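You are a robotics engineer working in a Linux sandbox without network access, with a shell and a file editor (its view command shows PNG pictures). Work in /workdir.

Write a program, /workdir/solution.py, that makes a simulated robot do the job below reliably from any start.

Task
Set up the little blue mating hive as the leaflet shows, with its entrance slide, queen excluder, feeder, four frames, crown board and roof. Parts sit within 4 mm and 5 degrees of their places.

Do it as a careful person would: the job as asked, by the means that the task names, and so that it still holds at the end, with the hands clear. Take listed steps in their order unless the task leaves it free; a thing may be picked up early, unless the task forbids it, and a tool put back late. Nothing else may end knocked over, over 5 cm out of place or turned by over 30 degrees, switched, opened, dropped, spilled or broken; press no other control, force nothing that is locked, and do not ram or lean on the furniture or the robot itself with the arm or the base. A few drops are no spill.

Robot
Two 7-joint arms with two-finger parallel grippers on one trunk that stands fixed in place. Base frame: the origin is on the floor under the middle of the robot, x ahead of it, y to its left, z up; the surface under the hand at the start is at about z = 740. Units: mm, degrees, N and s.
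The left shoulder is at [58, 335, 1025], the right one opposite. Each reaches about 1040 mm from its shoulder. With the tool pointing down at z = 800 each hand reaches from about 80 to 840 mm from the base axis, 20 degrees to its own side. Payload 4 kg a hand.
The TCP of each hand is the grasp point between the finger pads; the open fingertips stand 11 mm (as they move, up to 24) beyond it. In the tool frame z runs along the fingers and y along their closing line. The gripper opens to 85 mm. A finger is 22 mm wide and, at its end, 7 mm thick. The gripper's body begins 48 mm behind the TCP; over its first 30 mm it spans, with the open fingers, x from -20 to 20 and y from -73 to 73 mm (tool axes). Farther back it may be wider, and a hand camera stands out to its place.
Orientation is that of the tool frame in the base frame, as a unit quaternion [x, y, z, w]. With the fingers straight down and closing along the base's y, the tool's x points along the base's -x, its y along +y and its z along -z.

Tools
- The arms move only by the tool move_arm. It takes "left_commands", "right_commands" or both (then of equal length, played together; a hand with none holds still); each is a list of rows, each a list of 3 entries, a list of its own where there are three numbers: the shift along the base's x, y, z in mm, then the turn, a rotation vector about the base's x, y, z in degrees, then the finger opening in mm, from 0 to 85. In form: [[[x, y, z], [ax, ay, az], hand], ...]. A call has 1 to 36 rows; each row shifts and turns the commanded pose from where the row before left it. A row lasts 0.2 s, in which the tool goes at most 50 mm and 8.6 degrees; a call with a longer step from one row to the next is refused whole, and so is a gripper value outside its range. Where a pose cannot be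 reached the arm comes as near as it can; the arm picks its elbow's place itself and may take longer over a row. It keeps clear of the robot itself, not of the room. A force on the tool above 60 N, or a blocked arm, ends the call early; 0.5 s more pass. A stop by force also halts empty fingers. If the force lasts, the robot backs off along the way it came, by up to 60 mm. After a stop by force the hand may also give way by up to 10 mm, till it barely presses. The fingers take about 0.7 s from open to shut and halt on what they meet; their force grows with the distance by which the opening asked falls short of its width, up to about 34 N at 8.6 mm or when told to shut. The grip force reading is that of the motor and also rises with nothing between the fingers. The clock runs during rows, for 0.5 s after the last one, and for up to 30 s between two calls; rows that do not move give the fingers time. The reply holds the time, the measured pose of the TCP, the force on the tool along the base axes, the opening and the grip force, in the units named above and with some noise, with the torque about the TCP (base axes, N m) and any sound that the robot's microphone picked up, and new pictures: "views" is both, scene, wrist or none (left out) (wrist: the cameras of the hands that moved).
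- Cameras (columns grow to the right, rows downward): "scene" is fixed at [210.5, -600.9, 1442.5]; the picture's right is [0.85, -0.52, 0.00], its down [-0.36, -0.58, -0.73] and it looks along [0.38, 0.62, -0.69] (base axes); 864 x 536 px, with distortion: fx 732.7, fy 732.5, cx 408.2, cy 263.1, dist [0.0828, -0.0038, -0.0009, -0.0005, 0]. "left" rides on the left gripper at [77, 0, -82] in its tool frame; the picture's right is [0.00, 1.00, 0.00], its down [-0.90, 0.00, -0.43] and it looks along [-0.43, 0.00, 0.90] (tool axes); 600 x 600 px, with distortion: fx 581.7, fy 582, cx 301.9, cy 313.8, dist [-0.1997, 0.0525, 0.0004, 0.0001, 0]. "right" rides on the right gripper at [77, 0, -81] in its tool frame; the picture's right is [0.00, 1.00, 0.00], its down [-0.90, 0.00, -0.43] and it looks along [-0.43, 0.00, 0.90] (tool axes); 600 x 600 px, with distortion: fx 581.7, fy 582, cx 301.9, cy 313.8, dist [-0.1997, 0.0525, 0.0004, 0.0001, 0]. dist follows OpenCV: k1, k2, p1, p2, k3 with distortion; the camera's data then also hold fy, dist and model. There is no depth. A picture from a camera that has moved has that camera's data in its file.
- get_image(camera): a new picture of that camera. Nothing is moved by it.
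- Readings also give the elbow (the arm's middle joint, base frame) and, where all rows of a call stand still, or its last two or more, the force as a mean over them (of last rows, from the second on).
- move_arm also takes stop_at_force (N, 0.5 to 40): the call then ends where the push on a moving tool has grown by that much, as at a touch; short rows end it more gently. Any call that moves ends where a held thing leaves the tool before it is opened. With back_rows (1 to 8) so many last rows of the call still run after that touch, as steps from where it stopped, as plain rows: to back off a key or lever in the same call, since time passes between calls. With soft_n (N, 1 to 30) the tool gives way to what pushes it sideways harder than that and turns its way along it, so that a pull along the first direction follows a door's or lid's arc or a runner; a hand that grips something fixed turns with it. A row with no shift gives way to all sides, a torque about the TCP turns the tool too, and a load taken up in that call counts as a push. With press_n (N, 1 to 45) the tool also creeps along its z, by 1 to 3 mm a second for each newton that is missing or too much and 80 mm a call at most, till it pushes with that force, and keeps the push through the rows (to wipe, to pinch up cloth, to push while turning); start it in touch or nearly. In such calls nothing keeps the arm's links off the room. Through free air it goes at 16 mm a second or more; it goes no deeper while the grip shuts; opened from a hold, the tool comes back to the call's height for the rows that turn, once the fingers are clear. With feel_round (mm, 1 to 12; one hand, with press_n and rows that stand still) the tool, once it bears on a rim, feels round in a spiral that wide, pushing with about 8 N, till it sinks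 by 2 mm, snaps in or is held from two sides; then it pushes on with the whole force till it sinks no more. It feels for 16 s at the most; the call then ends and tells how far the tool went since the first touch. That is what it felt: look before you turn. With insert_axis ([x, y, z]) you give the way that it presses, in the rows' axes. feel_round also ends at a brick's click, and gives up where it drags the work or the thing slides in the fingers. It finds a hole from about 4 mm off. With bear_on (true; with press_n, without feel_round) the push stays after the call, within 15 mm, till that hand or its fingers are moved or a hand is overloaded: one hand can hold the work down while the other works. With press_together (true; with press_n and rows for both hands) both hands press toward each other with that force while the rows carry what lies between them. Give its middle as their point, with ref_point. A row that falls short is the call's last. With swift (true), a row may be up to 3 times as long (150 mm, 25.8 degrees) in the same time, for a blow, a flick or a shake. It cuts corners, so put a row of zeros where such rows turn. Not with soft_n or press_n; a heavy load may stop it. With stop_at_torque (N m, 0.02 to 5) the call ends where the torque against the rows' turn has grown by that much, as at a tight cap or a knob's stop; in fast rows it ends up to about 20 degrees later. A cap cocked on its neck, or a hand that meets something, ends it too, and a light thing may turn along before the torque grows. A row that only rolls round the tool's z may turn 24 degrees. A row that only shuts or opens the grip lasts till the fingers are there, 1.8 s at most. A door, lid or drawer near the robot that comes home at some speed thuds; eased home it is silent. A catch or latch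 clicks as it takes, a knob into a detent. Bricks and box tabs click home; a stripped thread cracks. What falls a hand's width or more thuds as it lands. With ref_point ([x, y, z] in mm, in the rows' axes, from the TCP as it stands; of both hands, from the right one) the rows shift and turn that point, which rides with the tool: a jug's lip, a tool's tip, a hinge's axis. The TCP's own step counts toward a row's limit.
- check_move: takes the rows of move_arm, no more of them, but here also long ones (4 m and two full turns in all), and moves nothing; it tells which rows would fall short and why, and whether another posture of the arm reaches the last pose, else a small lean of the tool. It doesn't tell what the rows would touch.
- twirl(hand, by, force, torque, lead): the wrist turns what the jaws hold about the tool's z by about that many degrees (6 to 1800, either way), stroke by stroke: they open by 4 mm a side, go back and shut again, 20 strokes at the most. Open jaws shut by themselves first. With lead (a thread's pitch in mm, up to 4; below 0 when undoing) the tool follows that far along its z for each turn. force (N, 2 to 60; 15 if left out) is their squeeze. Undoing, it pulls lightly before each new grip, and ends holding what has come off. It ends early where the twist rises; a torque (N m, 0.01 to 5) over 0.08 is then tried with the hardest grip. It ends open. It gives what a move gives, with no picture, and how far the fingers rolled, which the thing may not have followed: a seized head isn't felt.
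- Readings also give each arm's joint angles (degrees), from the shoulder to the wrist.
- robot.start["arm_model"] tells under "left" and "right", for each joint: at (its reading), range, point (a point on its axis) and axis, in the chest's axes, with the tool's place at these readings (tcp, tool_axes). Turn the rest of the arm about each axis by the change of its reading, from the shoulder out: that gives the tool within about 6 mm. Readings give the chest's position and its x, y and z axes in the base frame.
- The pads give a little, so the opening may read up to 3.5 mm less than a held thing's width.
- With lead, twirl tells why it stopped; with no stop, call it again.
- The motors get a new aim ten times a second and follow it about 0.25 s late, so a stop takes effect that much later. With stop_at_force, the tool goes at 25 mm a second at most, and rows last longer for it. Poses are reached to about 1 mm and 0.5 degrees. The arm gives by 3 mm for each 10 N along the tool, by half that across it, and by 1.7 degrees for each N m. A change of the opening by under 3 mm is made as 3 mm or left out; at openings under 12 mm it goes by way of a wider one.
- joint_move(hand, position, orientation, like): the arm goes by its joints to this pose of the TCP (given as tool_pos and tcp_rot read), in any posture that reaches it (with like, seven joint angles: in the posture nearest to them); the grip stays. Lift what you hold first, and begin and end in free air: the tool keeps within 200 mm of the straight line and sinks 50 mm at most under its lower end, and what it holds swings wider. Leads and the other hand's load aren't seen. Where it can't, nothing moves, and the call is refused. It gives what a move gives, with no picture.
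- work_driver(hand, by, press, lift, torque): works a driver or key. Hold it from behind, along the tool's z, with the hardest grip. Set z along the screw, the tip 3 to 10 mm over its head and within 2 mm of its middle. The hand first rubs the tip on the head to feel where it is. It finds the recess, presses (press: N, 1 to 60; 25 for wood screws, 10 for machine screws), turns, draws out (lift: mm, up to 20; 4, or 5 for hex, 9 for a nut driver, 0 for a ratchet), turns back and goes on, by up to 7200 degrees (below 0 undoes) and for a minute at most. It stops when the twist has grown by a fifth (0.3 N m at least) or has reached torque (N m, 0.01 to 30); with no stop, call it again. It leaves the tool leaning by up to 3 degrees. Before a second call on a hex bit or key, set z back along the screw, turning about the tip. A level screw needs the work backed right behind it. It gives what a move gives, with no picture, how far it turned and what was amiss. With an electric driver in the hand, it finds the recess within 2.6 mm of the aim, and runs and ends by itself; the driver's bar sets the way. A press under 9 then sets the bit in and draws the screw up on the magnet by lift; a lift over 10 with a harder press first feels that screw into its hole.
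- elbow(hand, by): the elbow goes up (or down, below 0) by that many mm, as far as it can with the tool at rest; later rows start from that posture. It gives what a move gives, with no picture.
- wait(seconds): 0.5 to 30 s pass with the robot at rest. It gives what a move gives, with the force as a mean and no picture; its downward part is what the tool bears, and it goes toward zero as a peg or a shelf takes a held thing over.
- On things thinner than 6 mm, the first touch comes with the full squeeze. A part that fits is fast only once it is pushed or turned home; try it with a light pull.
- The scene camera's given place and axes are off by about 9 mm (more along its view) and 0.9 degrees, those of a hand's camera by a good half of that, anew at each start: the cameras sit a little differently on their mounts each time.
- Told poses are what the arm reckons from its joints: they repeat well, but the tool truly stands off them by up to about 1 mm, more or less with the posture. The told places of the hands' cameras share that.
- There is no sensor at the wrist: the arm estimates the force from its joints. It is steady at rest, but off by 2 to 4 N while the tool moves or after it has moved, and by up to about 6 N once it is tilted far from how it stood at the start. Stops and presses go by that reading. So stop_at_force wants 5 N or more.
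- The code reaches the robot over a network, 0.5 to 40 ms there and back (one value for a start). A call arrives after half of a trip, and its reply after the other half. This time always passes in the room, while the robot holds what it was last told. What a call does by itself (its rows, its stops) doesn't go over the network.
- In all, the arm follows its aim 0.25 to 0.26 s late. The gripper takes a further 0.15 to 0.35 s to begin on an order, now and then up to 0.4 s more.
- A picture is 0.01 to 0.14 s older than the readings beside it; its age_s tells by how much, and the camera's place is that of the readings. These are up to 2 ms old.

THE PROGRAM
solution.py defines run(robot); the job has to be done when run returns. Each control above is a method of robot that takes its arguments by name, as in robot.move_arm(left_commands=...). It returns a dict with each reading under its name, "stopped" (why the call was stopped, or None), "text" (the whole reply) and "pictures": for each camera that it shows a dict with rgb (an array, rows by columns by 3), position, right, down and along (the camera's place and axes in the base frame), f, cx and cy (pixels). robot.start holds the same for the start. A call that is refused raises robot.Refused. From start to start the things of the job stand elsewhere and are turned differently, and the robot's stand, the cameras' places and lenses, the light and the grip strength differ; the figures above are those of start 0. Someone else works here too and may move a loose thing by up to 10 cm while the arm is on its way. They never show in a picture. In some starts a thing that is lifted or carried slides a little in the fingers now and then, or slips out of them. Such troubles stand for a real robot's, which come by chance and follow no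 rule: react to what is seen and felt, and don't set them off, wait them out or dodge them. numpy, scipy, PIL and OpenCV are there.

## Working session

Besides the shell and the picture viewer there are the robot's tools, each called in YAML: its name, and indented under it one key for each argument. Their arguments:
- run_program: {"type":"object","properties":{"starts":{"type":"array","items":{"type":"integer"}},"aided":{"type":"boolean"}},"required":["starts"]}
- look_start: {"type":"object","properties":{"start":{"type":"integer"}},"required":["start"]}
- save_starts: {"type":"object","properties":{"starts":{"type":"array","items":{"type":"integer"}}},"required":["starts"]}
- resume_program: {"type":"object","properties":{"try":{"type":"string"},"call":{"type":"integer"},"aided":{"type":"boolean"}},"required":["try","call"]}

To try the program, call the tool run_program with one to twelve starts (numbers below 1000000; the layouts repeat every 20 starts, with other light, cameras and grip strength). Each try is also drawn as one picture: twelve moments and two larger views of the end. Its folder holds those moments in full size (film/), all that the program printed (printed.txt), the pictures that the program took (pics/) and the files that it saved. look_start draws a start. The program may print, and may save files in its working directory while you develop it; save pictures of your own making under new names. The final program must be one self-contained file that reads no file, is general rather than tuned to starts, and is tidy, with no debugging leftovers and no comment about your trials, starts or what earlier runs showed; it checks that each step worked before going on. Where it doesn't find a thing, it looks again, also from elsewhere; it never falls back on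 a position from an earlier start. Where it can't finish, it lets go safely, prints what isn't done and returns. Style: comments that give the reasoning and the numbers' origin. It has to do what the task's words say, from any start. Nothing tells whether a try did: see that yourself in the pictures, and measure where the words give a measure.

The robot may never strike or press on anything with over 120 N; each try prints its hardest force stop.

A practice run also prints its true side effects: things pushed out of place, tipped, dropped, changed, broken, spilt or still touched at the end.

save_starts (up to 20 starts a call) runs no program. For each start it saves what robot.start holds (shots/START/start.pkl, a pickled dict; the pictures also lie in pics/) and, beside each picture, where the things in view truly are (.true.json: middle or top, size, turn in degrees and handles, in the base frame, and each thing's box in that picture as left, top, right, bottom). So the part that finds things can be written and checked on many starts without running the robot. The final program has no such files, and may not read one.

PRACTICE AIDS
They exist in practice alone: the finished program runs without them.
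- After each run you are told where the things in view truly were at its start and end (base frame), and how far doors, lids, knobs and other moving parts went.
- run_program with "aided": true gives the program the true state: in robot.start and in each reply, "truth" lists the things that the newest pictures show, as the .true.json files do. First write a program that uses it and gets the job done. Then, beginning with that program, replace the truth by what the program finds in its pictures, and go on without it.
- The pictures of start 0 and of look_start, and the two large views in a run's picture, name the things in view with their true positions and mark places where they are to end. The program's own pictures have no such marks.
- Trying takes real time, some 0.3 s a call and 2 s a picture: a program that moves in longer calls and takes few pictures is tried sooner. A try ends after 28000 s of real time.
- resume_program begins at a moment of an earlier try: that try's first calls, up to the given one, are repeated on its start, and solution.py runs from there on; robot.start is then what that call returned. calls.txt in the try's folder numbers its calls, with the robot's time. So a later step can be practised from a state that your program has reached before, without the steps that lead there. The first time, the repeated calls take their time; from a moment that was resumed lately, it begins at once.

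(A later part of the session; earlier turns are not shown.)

```bash
cd /workdir && cat src/d_arm.py src/e_bench.py
```

```text
# ---------------------------------------------------------------- the arms

CAMERA_PLACE = np.array([77.0, 0.0, -82.0])     # in the tool frame, from the data sheet
CAMERA_ALONG = unit([-0.43, 0.0, 0.90])
TOUCH = 8.0     # N; a push counts as a touch only well above the force estimate's 2 to 4 N error
FELL_SHORT = 'it fell short'


class Arm:
    """One arm: what it can reach, its moves and its camera."""

    def __init__(self, robot, side):
        self.robot, self.side = robot, side
        self.sign = 1 if side == 'left' else -1
        model = robot.start['arm_model'][side]
        points = np.array(model['point']) + robot.start['chest position']
        self.shoulder = np.r_[points[0, :2], points[1, 2]]
        self.upper, self.fore = norm(points[3] - points[1]), norm(points[5] - points[3])
        self.hand_length = norm(np.subtract(model['tcp'], model['point'][5]))
        self.limits = np.array(model['range'])
        self.mount_error, self.whites = np.eye(4), []
        self.other = self.load = None   # the other arm; the Thing in this hand
        self.note(robot.start)
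        self.jaw = 85.0     # the opening asked for

    def note(self, reply):
        side = self.side
        self.pose = make_pose(Rotation.from_quat(reply[side + '_tcp_rot']).as_matrix(),
                              reply[side + '_tool_pos'])
        self.opening, self.joints = reply[side + '_opening'], reply[side + '_joint angles']
        self.force = np.array(reply[side + '_force'])
        if self.load:
            self.load.pose = self.pose @ self.load.in_hand

    @property
    def shape(self):
        return hand_shape(round(self.opening))

    def forearm(self, point, beyond=(0, 0, 0)):
        """The first four joint angles, with the elbow up, and the way that the forearm then stands.

        They bring to the point what lies so far beyond the wrist, in the forearm's axes.
        """
        reach, (x, y, z) = np.subtract(point, self.shoulder), np.add(beyond, self.fore * Z)
        out, link = np.sqrt(max(reach[:2] @ reach[:2] - y * y, 1)), np.hypot(x, z)
        bend = np.arccos(np.clip((out ** 2 + reach[2] ** 2 - self.upper ** 2 - link ** 2)
                                 / (2 * self.upper * link), -1, 1))
        pitch = np.arctan2(out, reach[2]) - np.arctan2(link * np.sin(bend), self.upper + link * np.cos(bend))
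        swing, pitch, bend = np.degrees(
            [np.arctan2(reach[1], reach[0]) - np.arctan2(y, out), pitch, bend - np.arctan2(x, z)])
        return [-self.sign * swing, pitch, 0, bend], turn(Z, swing) @ turn(Y, pitch + bend)

    def posture(self, pose):
        """Joint angles that reach the pose with the elbow up, and the degrees they have to spare."""
        joints, forearm = self.forearm(backed(pose, self.hand_length)[:3, 3])
        wrist = inv(forearm) @ pose @ turn(Z, 180)
        joints = np.r_[joints, np.degrees([self.sign * np.arctan2(wrist[1, 2], wrist[0, 2]),
                                           np.arccos(np.clip(wrist[2, 2], -1, 1)),
                                           self.sign * np.arctan2(wrist[2, 1], -wrist[2, 0])])]
        # A nearly straight elbow or wrist counts as a limit too: the arm loses a freedom there.
        spare = min(*(joints - self.limits[:, 0]), *(self.limits[:, 1] - joints),
                    joints[3] - 18, joints[5] - 12)
        return joints, spare

    def spare(self, *poses):
        return min(self.posture(pose)[1] for pose in poses)

    def route(self, start, goal):
        """Poses from start to goal. The TCP goes straight, which keeps a load over the table, and
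        the wrist's three joints turn evenly, so none comes nearer to its limit than at the ends."""
        ends = [np.r_[pose[:3, 3], self.posture(pose)[0][4:]] for pose in (start, goal)]
        change, poses = ends[1] - ends[0], []
        count = int(2 + max(norm(change[:3]) / 35, norm(change[3:]) / 6))
        for *point, swing, bend, roll in np.linspace(*ends, count)[1:]:
            hand = turn(Z, self.sign * swing) @ turn(Y, bend) @ turn(Z, self.sign * roll + 180)
            poses.append(shift(point) @ self.forearm(point, self.hand_length * hand[:3, 2])[1] @ hand)
        return poses

    def move(self, *poses, step=40.0, swing=8.0, **options):
        """Go in straight lines through the poses. Returns why it stopped early, or None."""
        rows = []
        for last, pose in zip((self.pose, *poses), poses):
            way, roll = pose[:3, 3] - last[:3, 3], rotation_vector(pose @ inv(last))
            count = int(max(1, np.ceil(norm(way) / step), np.ceil(norm(roll) / swing)))
            rows += [[(way / count).tolist(), (roll / count).tolist(), float(self.jaw)]] * count
        for i in range(0, len(rows), 36):
            reply = self.robot.move_arm(**{self.side + '_commands': rows[i:i + 36]}, **options)
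            self.note(reply)
            if reply['stopped']:
                return reply['stopped']
        distance, angle = gap(self.pose, poses[-1])
        return FELL_SHORT if distance > 5 or angle > 3 else None

    def settle(self, pose):
        """Go exactly to a pose near by; the joints' friction leaves a single move 1 mm off."""
        for _ in range(3):
            distance, angle = gap(self.pose, pose)
            if distance > 0.5 or angle > 0.25:
                stopped = self.move(pose, step=10, swing=3)
                if stopped:
                    raise Trouble(f'the {self.side} arm was stopped: {stopped}')

    def feel_to(self, goal, step=4.0):
        """Go slowly along a straight line until a touch. Returns why it stopped early, or None.

        The line is cut into stretches, and each makes up for the error of the one before.
        """
        start, length = self.pose, gap(self.pose, goal)[0]
        for part in [d / length for d in (4, length - 18) if 3 < d < length - 3] + [1]:
            stopped = self.move(between(start, goal, part), step=step, swing=2, stop_at_force=TOUCH)
            if stopped:
                return stopped
        return None

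    def grip(self, opening):
        self.jaw = opening
        self.move(self.pose)

    def holds(self, width):
        """The pads give by up to 3.5 mm; empty fingers read under 1 mm."""
        return self.opening > max(1, width - 4)

    def outline(self):
        """The corners of the hand and of its load, in the tool frame."""
        corners = self.shape.corners
        if self.load:
            corners = np.r_[corners, apply(self.load.in_hand, self.load.shape.corners)]
        return corners

    def over(self, pose, level):
        """The pose, raised so that hand and load are above a level."""
        return lifted(pose, max(0, level - apply(pose, self.outline())[:, 2].min()))

    def way_to(self, goal, level):
        """Poses that lead up, and across above a level to over the goal."""
        start = self.over(self.pose, level)
        return [start] + [self.over(pose, level) for pose in self.route(start, self.over(goal, level))]

    def swing_to(self, pose):
        """Go by the joints into the elbow-up posture, in free air. False if there is no way."""
        like = np.clip(self.posture(pose)[0], self.limits[:, 0], self.limits[:, 1])
        try:
            self.note(self.robot.joint_move(
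                hand=self.side, position=pose[:3, 3].tolist(), like=like.tolist(),
                orientation=Rotation.from_matrix(pose[:3, :3]).as_quat().tolist()))
        except self.robot.Refused:
            return False
        return True

    def travel(self, goal, level):
        """Go up, across above a level, and down to a pose."""
        step = 28 if self.load else 45
        usual = np.abs(self.posture(self.pose)[0] - self.joints).max() < 50
        stopped = self.move(*self.way_to(goal, level), step=step) if usual else FELL_SHORT
        if stopped == FELL_SHORT:
            # A joint move may sink by 50 mm on its way.
            self.move(self.over(self.pose, level + 60), step=step)
            if not self.swing_to(self.over(goal, level + 60)):
                self.swing_to(self.over(self.rest_pose(), level + 60))
            stopped = self.move(*self.way_to(goal, level), step=step)
        if not stopped and gap(self.pose, goal)[0] > 3:
            stopped = self.move(goal, step=20)
        if stopped:
            raise Trouble(f'the {self.side} arm was stopped: {stopped}')

    def view(self):
        return View(self.robot.get_image(camera=self.side)['pictures'][self.side], self)

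    def heading(self, point):
        """The direction in which a point lies from the shoulder, in degrees."""
        return np.degrees(np.arctan2(point[1] - self.shoulder[1], point[0] - self.shoulder[0]))

    def looking_at(self, point, distance, side, tilt, lean):
        """A tool pose whose camera looks at a point.

        The camera stands off toward the heading side, tilt degrees from the vertical; with the
        fingers straight down that is 25. The whole hand then leans outward by lean, for reach.
        """
        outward = turn(Z, self.heading(point))[:3, 0]
        pose = (turn(np.cross(outward, Z), lean)
                @ tool_pose((0, 0, 0), -Z, turn(Z, side)[:3, 0]) @ turn(Y, 25 - tilt))
        return shift(point - apply(pose, CAMERA_PLACE + distance * CAMERA_ALONG)) @ pose

    def rest_pose(self):
        return tool_pose((400, self.sign * 470, 1050), -Z, X)


# ---------------------------------------------------------------- what is where

# Sets of viewpoints: the side from which the camera looks, and its tilt from the vertical.
STEEP_VIEWS = (90, 25), (0, 0), (-90, 25)
LOW_VIEWS = (-125, 45), (0, 40), (125, 45)


class Thing:
    """A thing on the table, as far as it is known.

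    A part has a seat, its pose in the hive. Its lead lists the offsets from the seat at which it
    is lined up by sight on its way in.
    """

    def __init__(self, shape, seat=None, lead=()):
        self.shape, self.name, self.seat, self.lead = shape, shape.name, seat, lead
        self.pose = self.in_hand = self.grip = self.missed_at = None
        self.seated, self.lost = False, True
        self.edges = 0      # the share of its edges that the pictures last bore out
        self.failed = []    # tool poses at which a grip on it has failed

    def seats(self, hive):
        """Its seats in the base frame: all parts but the slide fit either way round."""
        return [hive @ self.seat @ turn(Z, yaw) for yaw in (0, 180)[:1 if self.shape is SLIDE else 2]]

    def is_home(self, hive, pose):
        """Whether a pose is its seat, judged at the part's top, which is all that shows.

        A part that is down and in its own groove or notch cannot be far off from wall to wall.
        """
        limits = (3.2, 3.2 if self.shape is SLIDE else 6, 3)
        return any((np.abs(apply(inv(seat) @ pose, self.shape.mark) - self.shape.mark) < limits).all()
                   and gap(pose, seat)[1] < 7 for seat in self.seats(hive))

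    def lining_up(self, hive, seat):
        return [shift(hive[:3, :3] @ offset) @ seat for offset in self.lead]


class Bench:
    """The two arms and all things on the table; finds and follows them with the hands' cameras."""

    def __init__(self, robot):
        self.left, self.right = self.arms = Arm(robot, 'left'), Arm(robot, 'right')
        self.left.other, self.right.other = self.right, self.left
        self.hive = Thing(HIVE)
        self.fittings_board, self.parts_board = Thing(FITTINGS_BOARD), Thing(PARTS_BOARD)
        # Each first lead brings the part's foot about 14 mm over what it has to pass. The slide
        # comes down outside the wall and then in over its rails, 40 mm above its seat.
        self.slide = Thing(SLIDE, shift(-45.2, -58.1, 12), [(0, -12, 114), (0, -4, 50)])
        self.excluder = Thing(EXCLUDER, shift(40.3, 0, 12), [(0, 0, 112)])
        self.feeder = Thing(FEEDER, shift(71.2, 0, 12), [(0, 0, 114)])
        self.frames = [Thing(FRAME, shift(x, 0, 21), [(0, 0, 105)]) for x in (-76, -45, -14, 17)]
        self.crown = Thing(CROWN, shift(0, 0, RIM), [(0, 0, 24)])
        self.roof = Thing(ROOF, shift(0, 0, 98), [(0, 0, 51)])
        self.parts = [self.slide, self.excluder, self.feeder, *self.frames, self.crown, self.roof]
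        self.random = np.random.default_rng(0)
        self.things = [self.hive, self.fittings_board, self.parts_board, *self.parts]

    def scene(self, *without):
        """Shape and pose of all known things but these."""
        return [(t.shape, t.pose) for t in self.things if not t.lost and t not in without
                and not (t is self.crown and t.seated)]

    def top(self):
        """A level 13 mm above all that stands on the table."""
        tops = [apply(pose, shape.corners)[:, 2].max()
                for shape, pose in self.scene(self.left.load, self.right.load)]
        return max([TABLE + RIM + 1, *tops]) + 13

    def put_hive(self, pose):
        """Note the hive's pose; the parts in it go along."""
        for part in self.parts:
            if part.seated:
                part.pose = pose @ inv(self.hive.pose) @ part.pose
        self.hive.pose = pose

    def table_edge(self):
        """The table's front edge lies 185 mm before the middle of the boards."""
        return 200 if self.fittings_board.lost else self.fittings_board.pose[0, 3] - 185

    def room(self, tool, opening, *without):
        """How far a hand at this pose stays from the table, the leaflet and the things."""
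        hand = hand_shape(opening)
        x, _, z = apply(tool, hand.corners).T
        least = min(z.min() - TABLE, clearance(hand, tool, self.scene(*without)))
        if not self.fittings_board.lost:
            # The leaflet's easel leans back by 30 degrees and is 265 high. Its foot is at least
            # 165 behind the middle of the boards, and behind a part that has fallen there.
            foot = max([self.fittings_board.pose[0, 3] + 165,
                        *(apply(thing.pose, thing.shape.corners)[:, 0].max() - 15 for thing in without)])
            least = min(least, np.maximum(0.87 * (foot - x) + 0.5 * (z - TABLE), z - TABLE - 265).min())
        return least

    def crowding(self, part, points):
        """By how much the other things reach into the cone that a hand needs over each point.

        It counts alike if a point is near the table's edge, or too far for an upright hand.
        """
        points = np.array(points)[:, :2]
        reach = np.min([norm(points - arm.shoulder[:2], axis=1) for arm in self.arms], axis=0)
        total = np.maximum(reach - 620, 0) + np.maximum(self.table_edge() + 120 - points[:, 0], 0) / 3
        for shape, pose in self.scene(part):
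            x, y, height = (apply(pose, shape.wire) - BOARD * Z).T
            needed = np.interp(height, (-3, -2, 5, 45, 80), (0, 36, 48, 62, 75))
            total += [(needed - np.hypot(x - a, y - b)).max(initial=0) for a, b in points]
        return total

    def open_spots(self):
        """Spots well inside the table, which ends 40 mm before the boards and 160 beside them."""
        (x, right), (_, left) = self.fittings_board.pose[:2, 3], self.parts_board.pose[:2, 3]
        return np.array(list(itertools.product(np.arange(x - 100, x + 101, 20),
                                               np.arange(right - 190, left + 191, 20))))

    # ------------------------------------------------------------ moving about

    def go(self, arm, goal):
        """Travel to a pose; the other arm makes way first if it is idle and in the way."""
        other = arm.other
        way = [goal, *arm.way_to(goal, self.top())[:0:-2]]
        crossed = arm.sign * (goal[1, 3] - other.pose[1, 3]) < 0
        moving = [(arm.shape, np.eye(4))] + ([(arm.load.shape, arm.load.in_hand)] if arm.load else [])
        if not other.load and (crossed or any(
                clearance(other.shape, inv(pose) @ other.pose, moving) < 30 for pose in way)):
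            self.rest(other)
        arm.travel(goal, self.top())

    def rest(self, arm):
        if gap(arm.pose, arm.rest_pose())[0] > 20:
            arm.travel(arm.rest_pose(), self.top())

    def take_viewpoint(self, arm, point, distance, side=None, tilt=0, avoid=()):
        """Bring the camera to the free viewpoint that is nearest to the one asked for.

        side is the camera's heading from the point; left out, it is on the arm's far side.
        """
        side = arm.heading(point) if side is None else side
        if arm.other.load:
            avoid = [*avoid, (arm.other.shape, arm.other.pose), (arm.other.load.shape, arm.other.load.pose)]
        choices = itertools.product(range(-20, 51, 10), (0, 40, 90), (0, -20, 20, -45, 45))
        for lean, farther, aside in sorted(choices, key=lambda c: abs(c[0]) + c[1] / 4 + abs(c[2]) / 2):
            pose = arm.looking_at(np.asarray(point, float), distance + farther, side + aside, tilt, lean)
            if (arm.spare(pose, arm.over(pose, self.top())) > 5 and self.room(pose, 85) > 25
                    and apply(pose, hand_shape(85).corners)[:, 2].min() > self.top() - 30
                    and clearance(hand_shape(85), pose, avoid) > 35):
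                if gap(arm.pose, pose)[0] > 2:
                    arm.jaw = 85.0
                    try:
                        self.go(arm, pose)
                    except Trouble as trouble:
                        print(f'Looking from where the hand got to: {trouble}')
                return True
        return False

    def look(self, arm, point, distance, *angles):
        """Pictures of a point, one for each (side from the arm's far side, tilt) in reach."""
        other = arm.other
        if other.load and norm(other.pose[:2, 3] - point[:2]) < 300:
            aside = shift(0, point[1] + other.sign * 300 - other.pose[1, 3], 0) @ other.pose
            other.move(other.over(other.pose, self.top()), other.over(aside, self.top()), step=25)
        return [arm.view() for side, tilt in angles or [(0, 0)]
                if self.take_viewpoint(arm, point, distance, arm.heading(point) + side, tilt)]

    def nearer_arm(self, point):
        free = [arm for arm in self.arms if not arm.load]
        return min(free, key=lambda arm: norm(point[:2] - arm.shoulder[:2]))

    # ------------------------------------------------------------ finding things

    def possible(self, thing, pose):
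        """Whether a thing's middle can be there: over the table, and not in another frame."""
        middle = apply(pose, thing.shape.middle)
        twins = [t for t in self.frames if t is not thing and not t.lost and thing in self.frames]
        return (middle[0] > self.table_edge() and middle[2] > TABLE - 5
                and all(norm(middle - apply(twin.pose, FRAME.middle)) > 12 for twin in twins))

    def accept(self, thing, pose, shares, expected=False):
        """Take a fitted pose as the thing's if it is possible and the pictures bear it out.

        Where the thing was expected, good edges or good paint will do: shade and glare spoil either.
        """
        edges, paint = shares
        if expected and (edges > 0.8 or (edges > 0.6 and paint > 0.75)):
            edges = paint = 1
        if (edges < 0.7 or paint < (0.15 if thing.shape in (SLIDE, EXCLUDER) else 0.45)
                or apply(pose, thing.shape.corners)[:, 2].min() < TABLE - 5 or not self.possible(thing, pose)):
            return False
        thing.lost, thing.edges = False, shares[0]
        if thing is self.hive:
            self.put_hive(flat(*pose[:2, 3], TABLE, yaw_of(pose)) if lean_of(pose) < 1.2 else pose)
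        else:
            thing.pose = pose if thing in self.parts else flat(*pose[:2, 3], TABLE, yaw_of(pose))
        return True

    def follow(self, thing, views, spread):
        """Find a thing again within spread of where it is thought to be."""
        if thing.pose is None or not views:
            return False
        return self.accept(thing, *track(thing.shape, views, thing.pose, spread, self.scene(thing)), True)

    def spot(self, thing, views, centre, radius, fallen=False):
        """Search pictures for a thing: as it stands and then, if it may have fallen, lying in any way."""
        shape, blockers, found = thing.shape, self.scene(thing), []
        level = BOARD if thing in self.parts else TABLE
        yaws = (range(0, 180, 5) if thing in self.parts else
                range(0, 360, 5) if thing is self.hive else range(-120, -59, 3))
        sides = [shape.resting(down, level - 3) for down in shape.stable_sides()]

        def on_level(rests, yaws, paint=shape.paint):
            return trials_on_level(shape, views, rests, yaws, centre, radius, paint)

        lying = on_level(sides, range(0, 360, 10)), FREE
        kinds = [lying if shape is SLIDE else (on_level([shift(0, 0, level)], yaws), STANDING)]
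        if fallen:
            kinds.append((trials_in_space(shape, views, centre, radius, blockers, self.table_edge()), FREE))
            # The slide may hide its tab, and then shows only by its edges.
            kinds.append((on_level(sides, range(0, 360, 10), 'any'), FREE) if shape is SLIDE else lying)
        for trials, stray in kinds if views else ():
            found += search(shape, views, trials, stray, blockers, functools.partial(self.possible, thing))
            found.sort(key=merit, reverse=True)
            if found and found[0][1][0] > 0.85 and self.accept(thing, *found[0]):
                return True
        return any(self.accept(thing, *fit) for fit in found)

    def find(self, thing, near=None):
        """Look for a thing near where it was, then all over the table; end with a close look.

        A fit with few edges may be a chance likeness, and counts only once no better one is near.
        """
        near = np.r_[(apply(thing.pose, thing.shape.middle) if near is None else near)[:2], BOARD + 30]
        grid = [np.array([x, y, BOARD + 30]) for x in (440, 660) for y in (-480, -240, 0, 240, 480)]
        rounds = [(near, STEEP_VIEWS, 0.78), (near, LOW_VIEWS, 0.78), (near, STEEP_VIEWS, 0.7)]
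        rounds += [(point, STEEP_VIEWS, 0.74) for point in sorted(grid, key=lambda p: norm(p - near))]
        for point, angles, least in rounds:
            thing.lost = True
            views = self.look(self.nearer_arm(point), point, 400, *angles)
            if not self.follow(thing, views, (10, 10, 10, 8, 8, 8)) or thing.edges < 0.78:
                self.spot(thing, views, point, 200, thing in self.parts)
            edges = thing.edges
            if not thing.lost and self.confirm(thing) and max(edges, thing.edges) > least:
                return
        raise GiveUp(f'the {thing.name} was not found')

    def confirm(self, thing):
        """Look at a thing closely from two or three sides."""
        point = apply(thing.pose, thing.shape.middle)
        distance = 220 + 0.8 * np.ptp(thing.shape.corners, axis=0).max()
        views = self.look(self.nearer_arm(point), point, distance, (0, 0), (100, 30), (-100, 30))
        return self.follow(thing, views, (5, 5, 5, 4, 4, 4))

    def see_hive(self, views):
        """Update the hive's pose and tie the views to it, which cancels each camera's own error."""
        if not self.follow(self.hive, views, (8, 8, 1, 0.4, 0.4, 3)):
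            before = self.hive.pose
            if not self.spot(self.hive, views, before[:3, 3], 130):
                self.find(self.hive)
            if gap(before, self.hive.pose)[0] > 12:
                return False
        for view in views:
            seen, _ = refine(self.hive.shape, [view], self.hive.pose, (2, 2, 2, 0.4, 0.4, 0.6),
                             self.scene(self.hive))
            view.correction = self.hive.pose @ inv(seen) @ view.correction
        return True

    def take_stock(self, thing):
        """Find a thing that has got away, and the loose parts that it may have knocked."""
        point = np.r_[apply(thing.pose, thing.shape.middle)[:2], BOARD + 30]
        near = [part for part in self.parts if part is not thing and not part.seated
                and box_distance(apply(inv(part.pose), [point]), part.shape.boxes)[0] < 110]
        thing.lost = True
        if near:
            point[:2] = (point[:2] + np.mean([part.pose[:2, 3] for part in near], axis=0)) / 2
            views = self.look(self.nearer_arm(point), point, 400, *STEEP_VIEWS)
            for part in near:
                part.lost = not self.follow(part, views, (4, 4, 2, 3, 3, 3))
        for part in [thing, *near]:
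            if part.lost:
                self.find(part)

    def survey(self):
        """Calibrate both cameras on the hive and find all things."""
        self.rest(self.left)
        if not any(self.sight_hive(np.array([x, y, TABLE + 60]))
                   and self.calibrated(self.right) and self.calibrated(self.left)
                   for x, y in ((560, 0), (480, 100), (600, -150), (680, 100), (450, -100))):
            raise Trouble('the hive was not found')
        self.rest(self.left)

        # The fittings lie to the right of the hive, the crown board and the roof to its left.
        point = np.array([540, self.hive.pose[1, 3] - 300, BOARD])
        if not self.spot(self.fittings_board, self.look(self.right, point, 480), point, 200):
            self.find(self.fittings_board, point)
        board = self.fittings_board.pose
        point = board[:3, 3] + (0, 0, 30)
        views = self.look(self.right, point, 400, (100, 20), (0, 0), (-100, 20))
        racked = [*self.frames, self.excluder]
        for part, rack in zip(racked, RACKS):
            part.pose, part.lost = board @ rack, False
        for part in racked:
            part.lost = not self.follow(part, views, (4, 6, 1, 2, 1, 2))
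        for part in [self.feeder, *(part for part in racked if part.lost), self.slide]:
            if not (self.spot(part, views, point, 230) and (part is not self.slide or self.confirm(part))):
                self.find(part, point)

        point = point + (0, 585, 0)
        views = self.look(self.left, point, 430, (0, 0), (100, 20))
        for thing in (self.roof, self.crown, self.parts_board):
            if not self.spot(thing, views, point, 100 if thing is self.parts_board else 230):
                self.find(thing, point)

    def sight_hive(self, point):
        """A first, rough pose of the hive; its height is left free, as the camera may be off."""
        self.right.mount_error = self.left.mount_error = np.eye(4)
        views = self.look(self.right, point, 430)
        trials = trials_on_level(HIVE, views, [shift(0, 0, TABLE)], range(0, 360, 5), point, 230, 'wood')
        found = [track(HIVE, views, pose, (10, 10, 15, 1, 1, 3))
                 for pose, _ in sorted(search(HIVE, views, trials, STANDING), key=merit)[-3:]]
        pose, (edges, _) = max(found, key=merit, default=(np.eye(4), (0, 0)))
        self.hive.pose, self.hive.lost = flat(*pose[:2, 3], TABLE, yaw_of(pose)), edges < 0.6
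        return not self.hive.lost

    def calibrated(self, arm):
        point = self.hive.pose[:3, 3] + (0, 0, 90)
        # Views from two distances tell a shifted camera from a turned one.
        views = joined(self.look(arm, point, distance, angles) for distance, angles in (
            (330, (115, 25)), (200, (0, 15)), (280, (-115, 25))))
        if len(views) < 2:
            return False
        # The far views come first: in them the hive is found most surely.
        pose = calibrate(arm, views, calibrate(arm, views[::2], self.hive.pose))
        # Only the grooves and the landing board tell the hive's two ends apart.
        ways = [refine(HIVE, views, way) for way in (pose, pose @ turn(Z, 180))]
        return self.accept(self.hive, *max(ways, key=merit))
```

```bash
cd /workdir && sed -n 1,330p src/f_job.py
```

```text
# ---------------------------------------------------------------- the job

STAND_OFF = 50.0    # from this far back along its fingers a hand has its last look at a thing


def wedges(grip):
    """An excluder that lies flat can only be taken by its edges, 1 mm wider than the open fingers."""
    return grip.width > grip.opening


@functools.lru_cache(maxsize=None)
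def fits(shape, number):
    """Whether the open hand can reach this grip on the bare thing."""
    grip = GRIPS[shape][number]
    return wedges(grip) or all(
        clearance(hand_shape(grip.opening), backed(grip.tool, back), [(shape, np.eye(4))]) > 1.5
        for back in (-0.5, 15, 30))


def lies_flat(part):
    return part.shape in (EXCLUDER, FRAME) and abs(part.pose[2, 0]) > 0.95


def tool_lean(tool):
    return 180 - lean_of(tool)


class Job(Bench):
    """Picks the parts up, passes them to the other hand where needed, and sets them in."""

    # ------------------------------------------------------------ choosing grips

    def grips_on(self, thing, pose, arms):
        """(arm, grip) for a thing at a pose, the best first: upright and well within reach."""
        ranked = []
        for arm, (number, grip) in itertools.product(arms, enumerate(GRIPS[thing.shape])):
            tool = pose @ grip.tool
            if tool_lean(tool) < 66:
                spare = arm.spare(tool, backed(tool, STAND_OFF), lifted(tool, 40))
                if spare > 3:
                    cost = (grip.cost + tool_lean(tool) / 2 + max(0, 25 - spare)
                            + norm(tool[:2, 3] - arm.shoulder[:2]) / 25
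                            + sum(25 for bad in thing.failed if np.less(gap(tool, bad), (12, 25)).all()))
                    ranked.append((cost, number, arm))
        for _, number, arm in sorted(ranked, key=lambda r: r[0]):
            if fits(thing.shape, number):
                yield arm, GRIPS[thing.shape][number]

    def can_pick(self, arm, thing, grip, margin):
        tool = thing.pose @ grip.tool
        low = apply(thing.pose, thing.shape.corners)[:, 2].min()
        return (arm.spare(lifted(tool, max(0, self.top() - low) * (thing is not self.hive))) > 2
                and self.room(tool, round(grip.width), thing) > min(margin, 1.2)
                and self.room(tool, grip.opening, thing) > min(margin, 2)
                and all(self.room(backed(tool, back), grip.opening, thing) > margin
                        for back in (6, 20, STAND_OFF)))

    def release_height(self, part, tool, width):
        """How far over its seat a part is let go by a tool that would end at this pose, or None.

        A finger would wedge between a frame and its neighbour or the end wall. So a frame is let
        go once its lugs are in their notches, 11 mm deep, and then pressed home from above.
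        """
        if part.shape is FRAME:
            return next((up for up in range(12) if self.room(lifted(tool, up), round(width) + 5, part) > 0.3), None)
        return 0 if min(self.room(lifted(tool, up), round(width), part) for up in (0, 20)) > -1 else None

    def seat_for(self, arm, part, tool, width):
        """The seat to which an arm can bring a part that it holds with this tool pose, or None."""
        best, most = None, 2
        for seat in part.seats(self.hive.pose):
            spare = arm.spare(*[pose @ tool for pose in (seat, *part.lining_up(self.hive.pose, seat))])
            if spare > 10 and arm.load is part and gap(seat, part.pose)[1] < 90:
                spare += 100    # no need to turn it round
            if spare > most and tool_lean(seat @ tool) < 66 and self.release_height(part, seat @ tool, width) is not None:
                best, most = seat, spare
        return best

    def seating_grips(self, arm, part):
        """The grips with which an arm can set a part in, the best first."""
        choices = joined(self.grips_on(part, seat, [arm]) for seat in part.seats(self.hive.pose))
        return [grip for _, grip in choices if self.seat_for(arm, part, grip.tool, grip.width) is not None]

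    def meeting(self, giver, part, held, grips):
        """Where the other hand can take a held part over, and with which of the grips; or None."""
        taker, tool = giver.other, held.tool
        holding = [(hand_shape(round(held.width)), tool), (hand_shape(held.opening), tool)]
        # Not over the open hive, out of which a dropped part is hard to get.
        spots = self.open_spots()
        spots = spots[(np.abs(spots[:, 1] - self.hive.pose[1, 3] + 120) < 220)
                      & (box_distance(apply(inv(self.hive.pose), np.c_[spots, np.full(len(spots), BOARD + 50)]),
                                      HIVE.boxes + (-25, 25)) > 25)
                      & (spots[:, 0] < self.hive.pose[0, 3] + 20)]
        costs = self.crowding(part, spots) / 4
        for grip in grips:
            # The two wrists need at least 55 degrees between them.
            if tool[:3, 2] @ grip.tool[:3, 2] > 0.57 or any(
                    clearance(hand_shape(grip.opening), backed(grip.tool, back), holding) < 5
                    for back in (0, 20, STAND_OFF)):
                continue
            # The hands meet like a V, each from its own side.
            down, across = tool[:3, 2] + grip.tool[:3, 2], tool[:3, 2] - grip.tool[:3, 2]
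            vee = tool_pose((0, 0, 0), -Z, -giver.sign * Y) @ inv(
                tool_pose(grip.tool[:3, 3], down + 1e-3 * X, across))
            ranked, random = [], np.random.default_rng(0)
            for spot in random.integers(len(spots), size=600):
                place = np.r_[spots[spot], TABLE + random.uniform(130, 290)]
                pose = nudge(np.r_[place, random.uniform(-1, 1, 3) * (25, 40, 60)]) @ vee
                spare = min(giver.spare(pose @ tool, backed(pose @ tool, STAND_OFF)),
                            taker.spare(pose @ grip.tool, backed(pose @ grip.tool, STAND_OFF)))
                if spare > 8:
                    ranked.append((costs[spot] + place[2] / 8 - min(spare, 25), pose))
            for _, pose in sorted(ranked, key=lambda r: r[0]):
                if (self.room(pose @ tool, 52, part) > 25 and self.room(pose @ grip.tool, 52, part) > 25
                        and clearance(part.shape, pose, self.scene(part)) > 25):
                    return pose, grip
        return None

    def choose_grip(self, part, *margins):
        """The best (arm, grip) for a part, or None; one with no change of hands comes first."""
        choices = list(self.grips_on(part, part.pose, self.arms))
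        seating_grips = functools.lru_cache()(self.seating_grips)
        for margin in margins:
            for arm, grip in choices:
                if (self.seat_for(arm, part, grip.tool, grip.width) is not None
                        and self.can_pick(arm, part, grip, margin)):
                    return arm, grip
            for arm, grip in choices:
                if (self.can_pick(arm, part, grip, margin)
                        and self.meeting(arm, part, grip, seating_grips(arm.other, part))):
                    return arm, grip
        return None

    def choose_frame(self, part):
        """The frames are alike: for a seat take one that is in it or in the way, else any free one."""
        def rank(frame):
            aside = np.abs(apply(inv(self.hive.pose) @ frame.pose, FRAME.middle)[:2]) > (115, 62)
            free = any(self.can_pick(arm, frame, grip, 1.5)
                       for arm, grip in self.grips_on(frame, frame.pose, self.arms))
            return not part.is_home(self.hive.pose, frame.pose), aside.any(), not free, lean_of(frame.pose) < 10

        best = min((frame for frame in self.frames if not frame.seated), key=rank)
        part.pose, best.pose = best.pose, part.pose
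        part.seated = part.is_home(self.hive.pose, part.pose)

    def strokes(self, part, way, length):
        """Poses from and to which shut fingers can shift a part, were nothing else in the way.

        They push at its side or, if it lies flat, drag it from above.
        """
        hand, itself = hand_shape(0), [(part.shape, part.pose)]
        centre = apply(part.pose, part.shape.skin.mean(0))
        low = apply(part.pose, part.shape.corners)[:, 2].min()

        def clear_of_it(tool, away):
            return next(d for d in range(0, 200, 2) if clearance(hand, shift(d * away) @ tool, itself) > 1)

        for lean, roll in itertools.product((0, 20, -20), (90, -90, 0, 180)):
            tool = turn(np.cross(way, Z), lean) @ tool_pose((0, 0, 0), -Z, way) @ turn(Z, roll)
            tips = apply(tool, hand.corners)[:, 2].min()
            tool[:3, 3] = (*(centre - fingertip(0) * tool[:3, 2])[:2], low + 3 - tips)
            if lies_flat(part):
                for under in (tool, shift(28 * way) @ tool):
                    start = lifted(under, clear_of_it(under, Z))
                    yield start, shift(length * way) @ start
            else:
                for inside in (tool, lifted(tool, 8)):
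                    back = clear_of_it(inside, -way)
                    # The fingers must meet a side of the part, not ride up a flat slope.
                    if back and back - clear_of_it(lifted(inside, 4), -way) <= 4:
                        yield shift(-(back + 4) * way) @ inside, shift((length - back) * way) @ inside

    def pusher(self, part, way, length):
        """An arm and a stroke of its fingers that shifts a part so far, or None."""
        for start, end in self.strokes(part, way, length):
            poses = [backed(start, STAND_OFF), backed(start, 20), backed(end, 20),
                     *(between(start, end, t) for t in np.linspace(0, 1, 5))]
            if all(self.room(pose, 0, part) > 2 for pose in poses):
                for arm in self.arms[::1 if start[1, 3] > 0 else -1]:
                    if arm.spare(*poses, arm.over(start, self.top())) > 5:
                        return arm, start, end
        return None

    def choose_push(self, part, anyhow):
        """The push that brings a part most into the open, or None. If anyhow, it need not gain."""
        centre, others = apply(part.pose, part.shape.middle), self.scene(part)
        # Raised by 4 mm, the part is clear of what it lies on, but not of a board's edge.
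        free = lifted(part.pose, 4)
        least = min(clearance(part.shape, free, others), 2) - 1.5
        spots = self.open_spots()
        low, high = np.minimum(spots.min(0) - (25, 0), centre[:2]), np.maximum(spots.max(0) + (25, 0), centre[:2])
        ranked = []
        for heading in range(0, 360, 15):
            way = turn(Z, heading)[:3, 0]
            for length in range(10, 130, 10):
                end = (centre + length * way)[:2]
                if ((end < low) | (end > high)).any() or clearance(
                        part.shape, shift(length * way) @ free, others) < least:
                    break
                ranked.append((self.crowding(part, [end])[0] + abs(length - 60 * anyhow) / 12, way, length))
        now = self.crowding(part, [centre])[0]
        pushes = (self.pusher(part, way, length)
                  for cost, way, length in sorted(ranked, key=lambda r: r[0]) if cost < now or anyhow)
        return next(filter(None, pushes), None)

    # ------------------------------------------------------------ gripping and letting go

    def wedge_on(self, arm, tool):
        """One finger goes down beside the excluder and nudges it; the other is then pressed down
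        over its far edge, and the pads give. The arm yields 3 mm for each 10 N."""
        tip = shift(0, 42.5, fingertip(85))
        steps = [tool @ shift(0, aside, down) @ tip @ turn(X, roll) @ inv(tip) for aside, down, roll in (
            (3, -10, 4), (3, 2.2, 4), (-3, 2.2, 4), (-3, 2.2, 0), (-3, 9, 0), (-3, 2.7, 0))]
        stopped = arm.feel_to(steps[0])
        if not stopped:
            arm.feel_to(steps[1], step=2)
            arm.move(*steps[1:], step=1.5, swing=1)
        return stopped

    def shut_on(self, arm, thing, grip):
        """From the stand-off: go in, shut the fingers and check the width that they hold."""
        tool = thing.pose @ grip.tool
        arm.settle(backed(tool, STAND_OFF))
        arm.move(backed(tool, 32), step=10)
        stopped = self.wedge_on(arm, tool) if wedges(grip) else arm.feel_to(tool, step=5)
        if not stopped or gap(arm.pose, tool)[0] < 3:
            arm.grip(0)
            if arm.holds(grip.width) and arm.opening < grip.width + 3.5:
                # The fingers have pushed the thing to the middle between them.
                thing.in_hand = inv(grip.tool)
                thing.grip, arm.load = grip, thing
                return
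            stopped = f'the fingers hold {arm.opening} mm'
            arm.grip(grip.opening)
        thing.failed.append(tool)
        arm.move(backed(arm.pose, STAND_OFF), step=15)
        raise Trouble(f'the grip on the {thing.name} failed: {stopped}')

    def pick(self, arm, thing, grip):
        arm.jaw = grip.opening if arm.pose[2, 3] > self.top() + 25 else arm.jaw
        self.go(arm, backed(thing.pose @ grip.tool, STAND_OFF))
        if abs(arm.opening - grip.opening) > 3:
            arm.grip(grip.opening)
        self.last_look(arm, thing)
        self.shut_on(arm, thing, grip)

    def take(self, arm, part, grip):
        self.pick(arm, part, grip)
        # Straight up out of a rack, which is 20 mm deep.
        stopped = arm.move(lifted(arm.pose, 30), step=8)
        if stopped:
            raise Trouble(f'lifting the {part.name} failed: {stopped}')
        self.check_hold(arm)

    def last_look(self, arm, thing):
        """Someone may have moved the thing while the hand was on its way."""
        # One picture tells little about height and lean, so these stay nearly as they were.
        spread = (4, 4, 0.3, 0.1, 0.1, 3) if lean_of(thing.pose) < 5 else (1.5, 1.5, 1.5, 1, 1, 1)
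        # If it was missed before and then found in the same place, it just shows badly from here.
        doubted = thing.missed_at is not None and gap(thing.missed_at, thing.pose)[0] < 12
        if not self.follow(thing, [arm.view()], spread) and not doubted:
            thing.missed_at = thing.pose
            raise Trouble(f'the {thing.name} is not where it was')

    def push(self, part, arm, start, end):
        arm.grip(0)
        self.go(arm, backed(start, STAND_OFF))
        self.last_look(arm, part)
        if lies_flat(part):
            arm.feel_to(lifted(start, -5), step=5)
            arm.move(end @ inv(start) @ arm.pose, step=5, press_n=6)
        elif not arm.feel_to(start, step=5):
            arm.feel_to(end, step=5)
        arm.move(lifted(between(arm.pose, start, 0.03), 6), backed(arm.pose, STAND_OFF), step=12)
        part.pose = shift(*(end - start)[:2, 3], 0) @ part.pose

    def let_go(self, arm, opening):
        """Open the fingers and draw them back from the thing."""
        arm.load = None
        if opening != arm.jaw:
            arm.grip(min(85, opening))
        arm.move(backed(arm.pose, 25), step=8)
        arm.move(backed(arm.pose, 35), step=18)

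    def check_hold(self, arm):
        if not arm.holds(arm.load.grip.width):
            raise Trouble(f'the {arm.load.name} has slipped out')

    def see_in_hand(self, arm, part, views):
        """Find how a held part sits in the fingers."""
        # Between flat pads it can slide along them and turn about their closing line, no more.
        closing = np.abs(part.in_hand[1, :3])
        spreads = (np.r_[2 + size * (1 - closing), 2 + 1.5 * size * closing] for size in (2, 10, 30))
        if not any(self.follow(part, views, spread) for spread in spreads):
            raise Trouble(f'the {part.name} was not seen in the hand')
        part.in_hand = inv(arm.pose) @ part.pose

    def hand_over(self, giver, part):
        taker, held = giver.other, part.grip._replace(tool=inv(part.in_hand))
        plan = self.meeting(giver, part, held, self.seating_grips(taker, part))
        if not plan:
            raise Trouble(f'the {part.name} cannot be passed to the other hand')
        pose, grip = plan
        self.go(giver, pose @ inv(part.in_hand))
        taker.jaw = grip.opening
        self.go(taker, backed(part.pose @ grip.tool, STAND_OFF))
        self.see_in_hand(giver, part, [taker.view(), giver.view()])
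        self.shut_on(taker, part, grip)
        self.let_go(giver, held.opening)
        giver.move(backed(giver.pose, 60))
        self.rest(giver)
        self.check_hold(taker)
        return taker

    # ------------------------------------------------------------ setting a part in

    def watch(self, arm, part, seat):
        """Let the other hand look along the hive at the place where this one works."""
        hive, other = self.hive.pose, arm.other
        poses = [seat, *part.lining_up(hive, seat)]
        avoid = [(hand_shape(50), pose @ inv(part.in_hand)) for pose in poses]
        avoid += [(part.shape, pose) for pose in poses]
        point = apply(hive, (part.seat[0, 3] / 2, part.seat[1, 3], RIM + 20))
        self.take_viewpoint(other, point, 320, other.sign * 110, 50, avoid)

    def measure(self, arm, part):
        """See how a held part stands to the hive. False if the hive was found elsewhere."""
        self.check_hold(arm)
```

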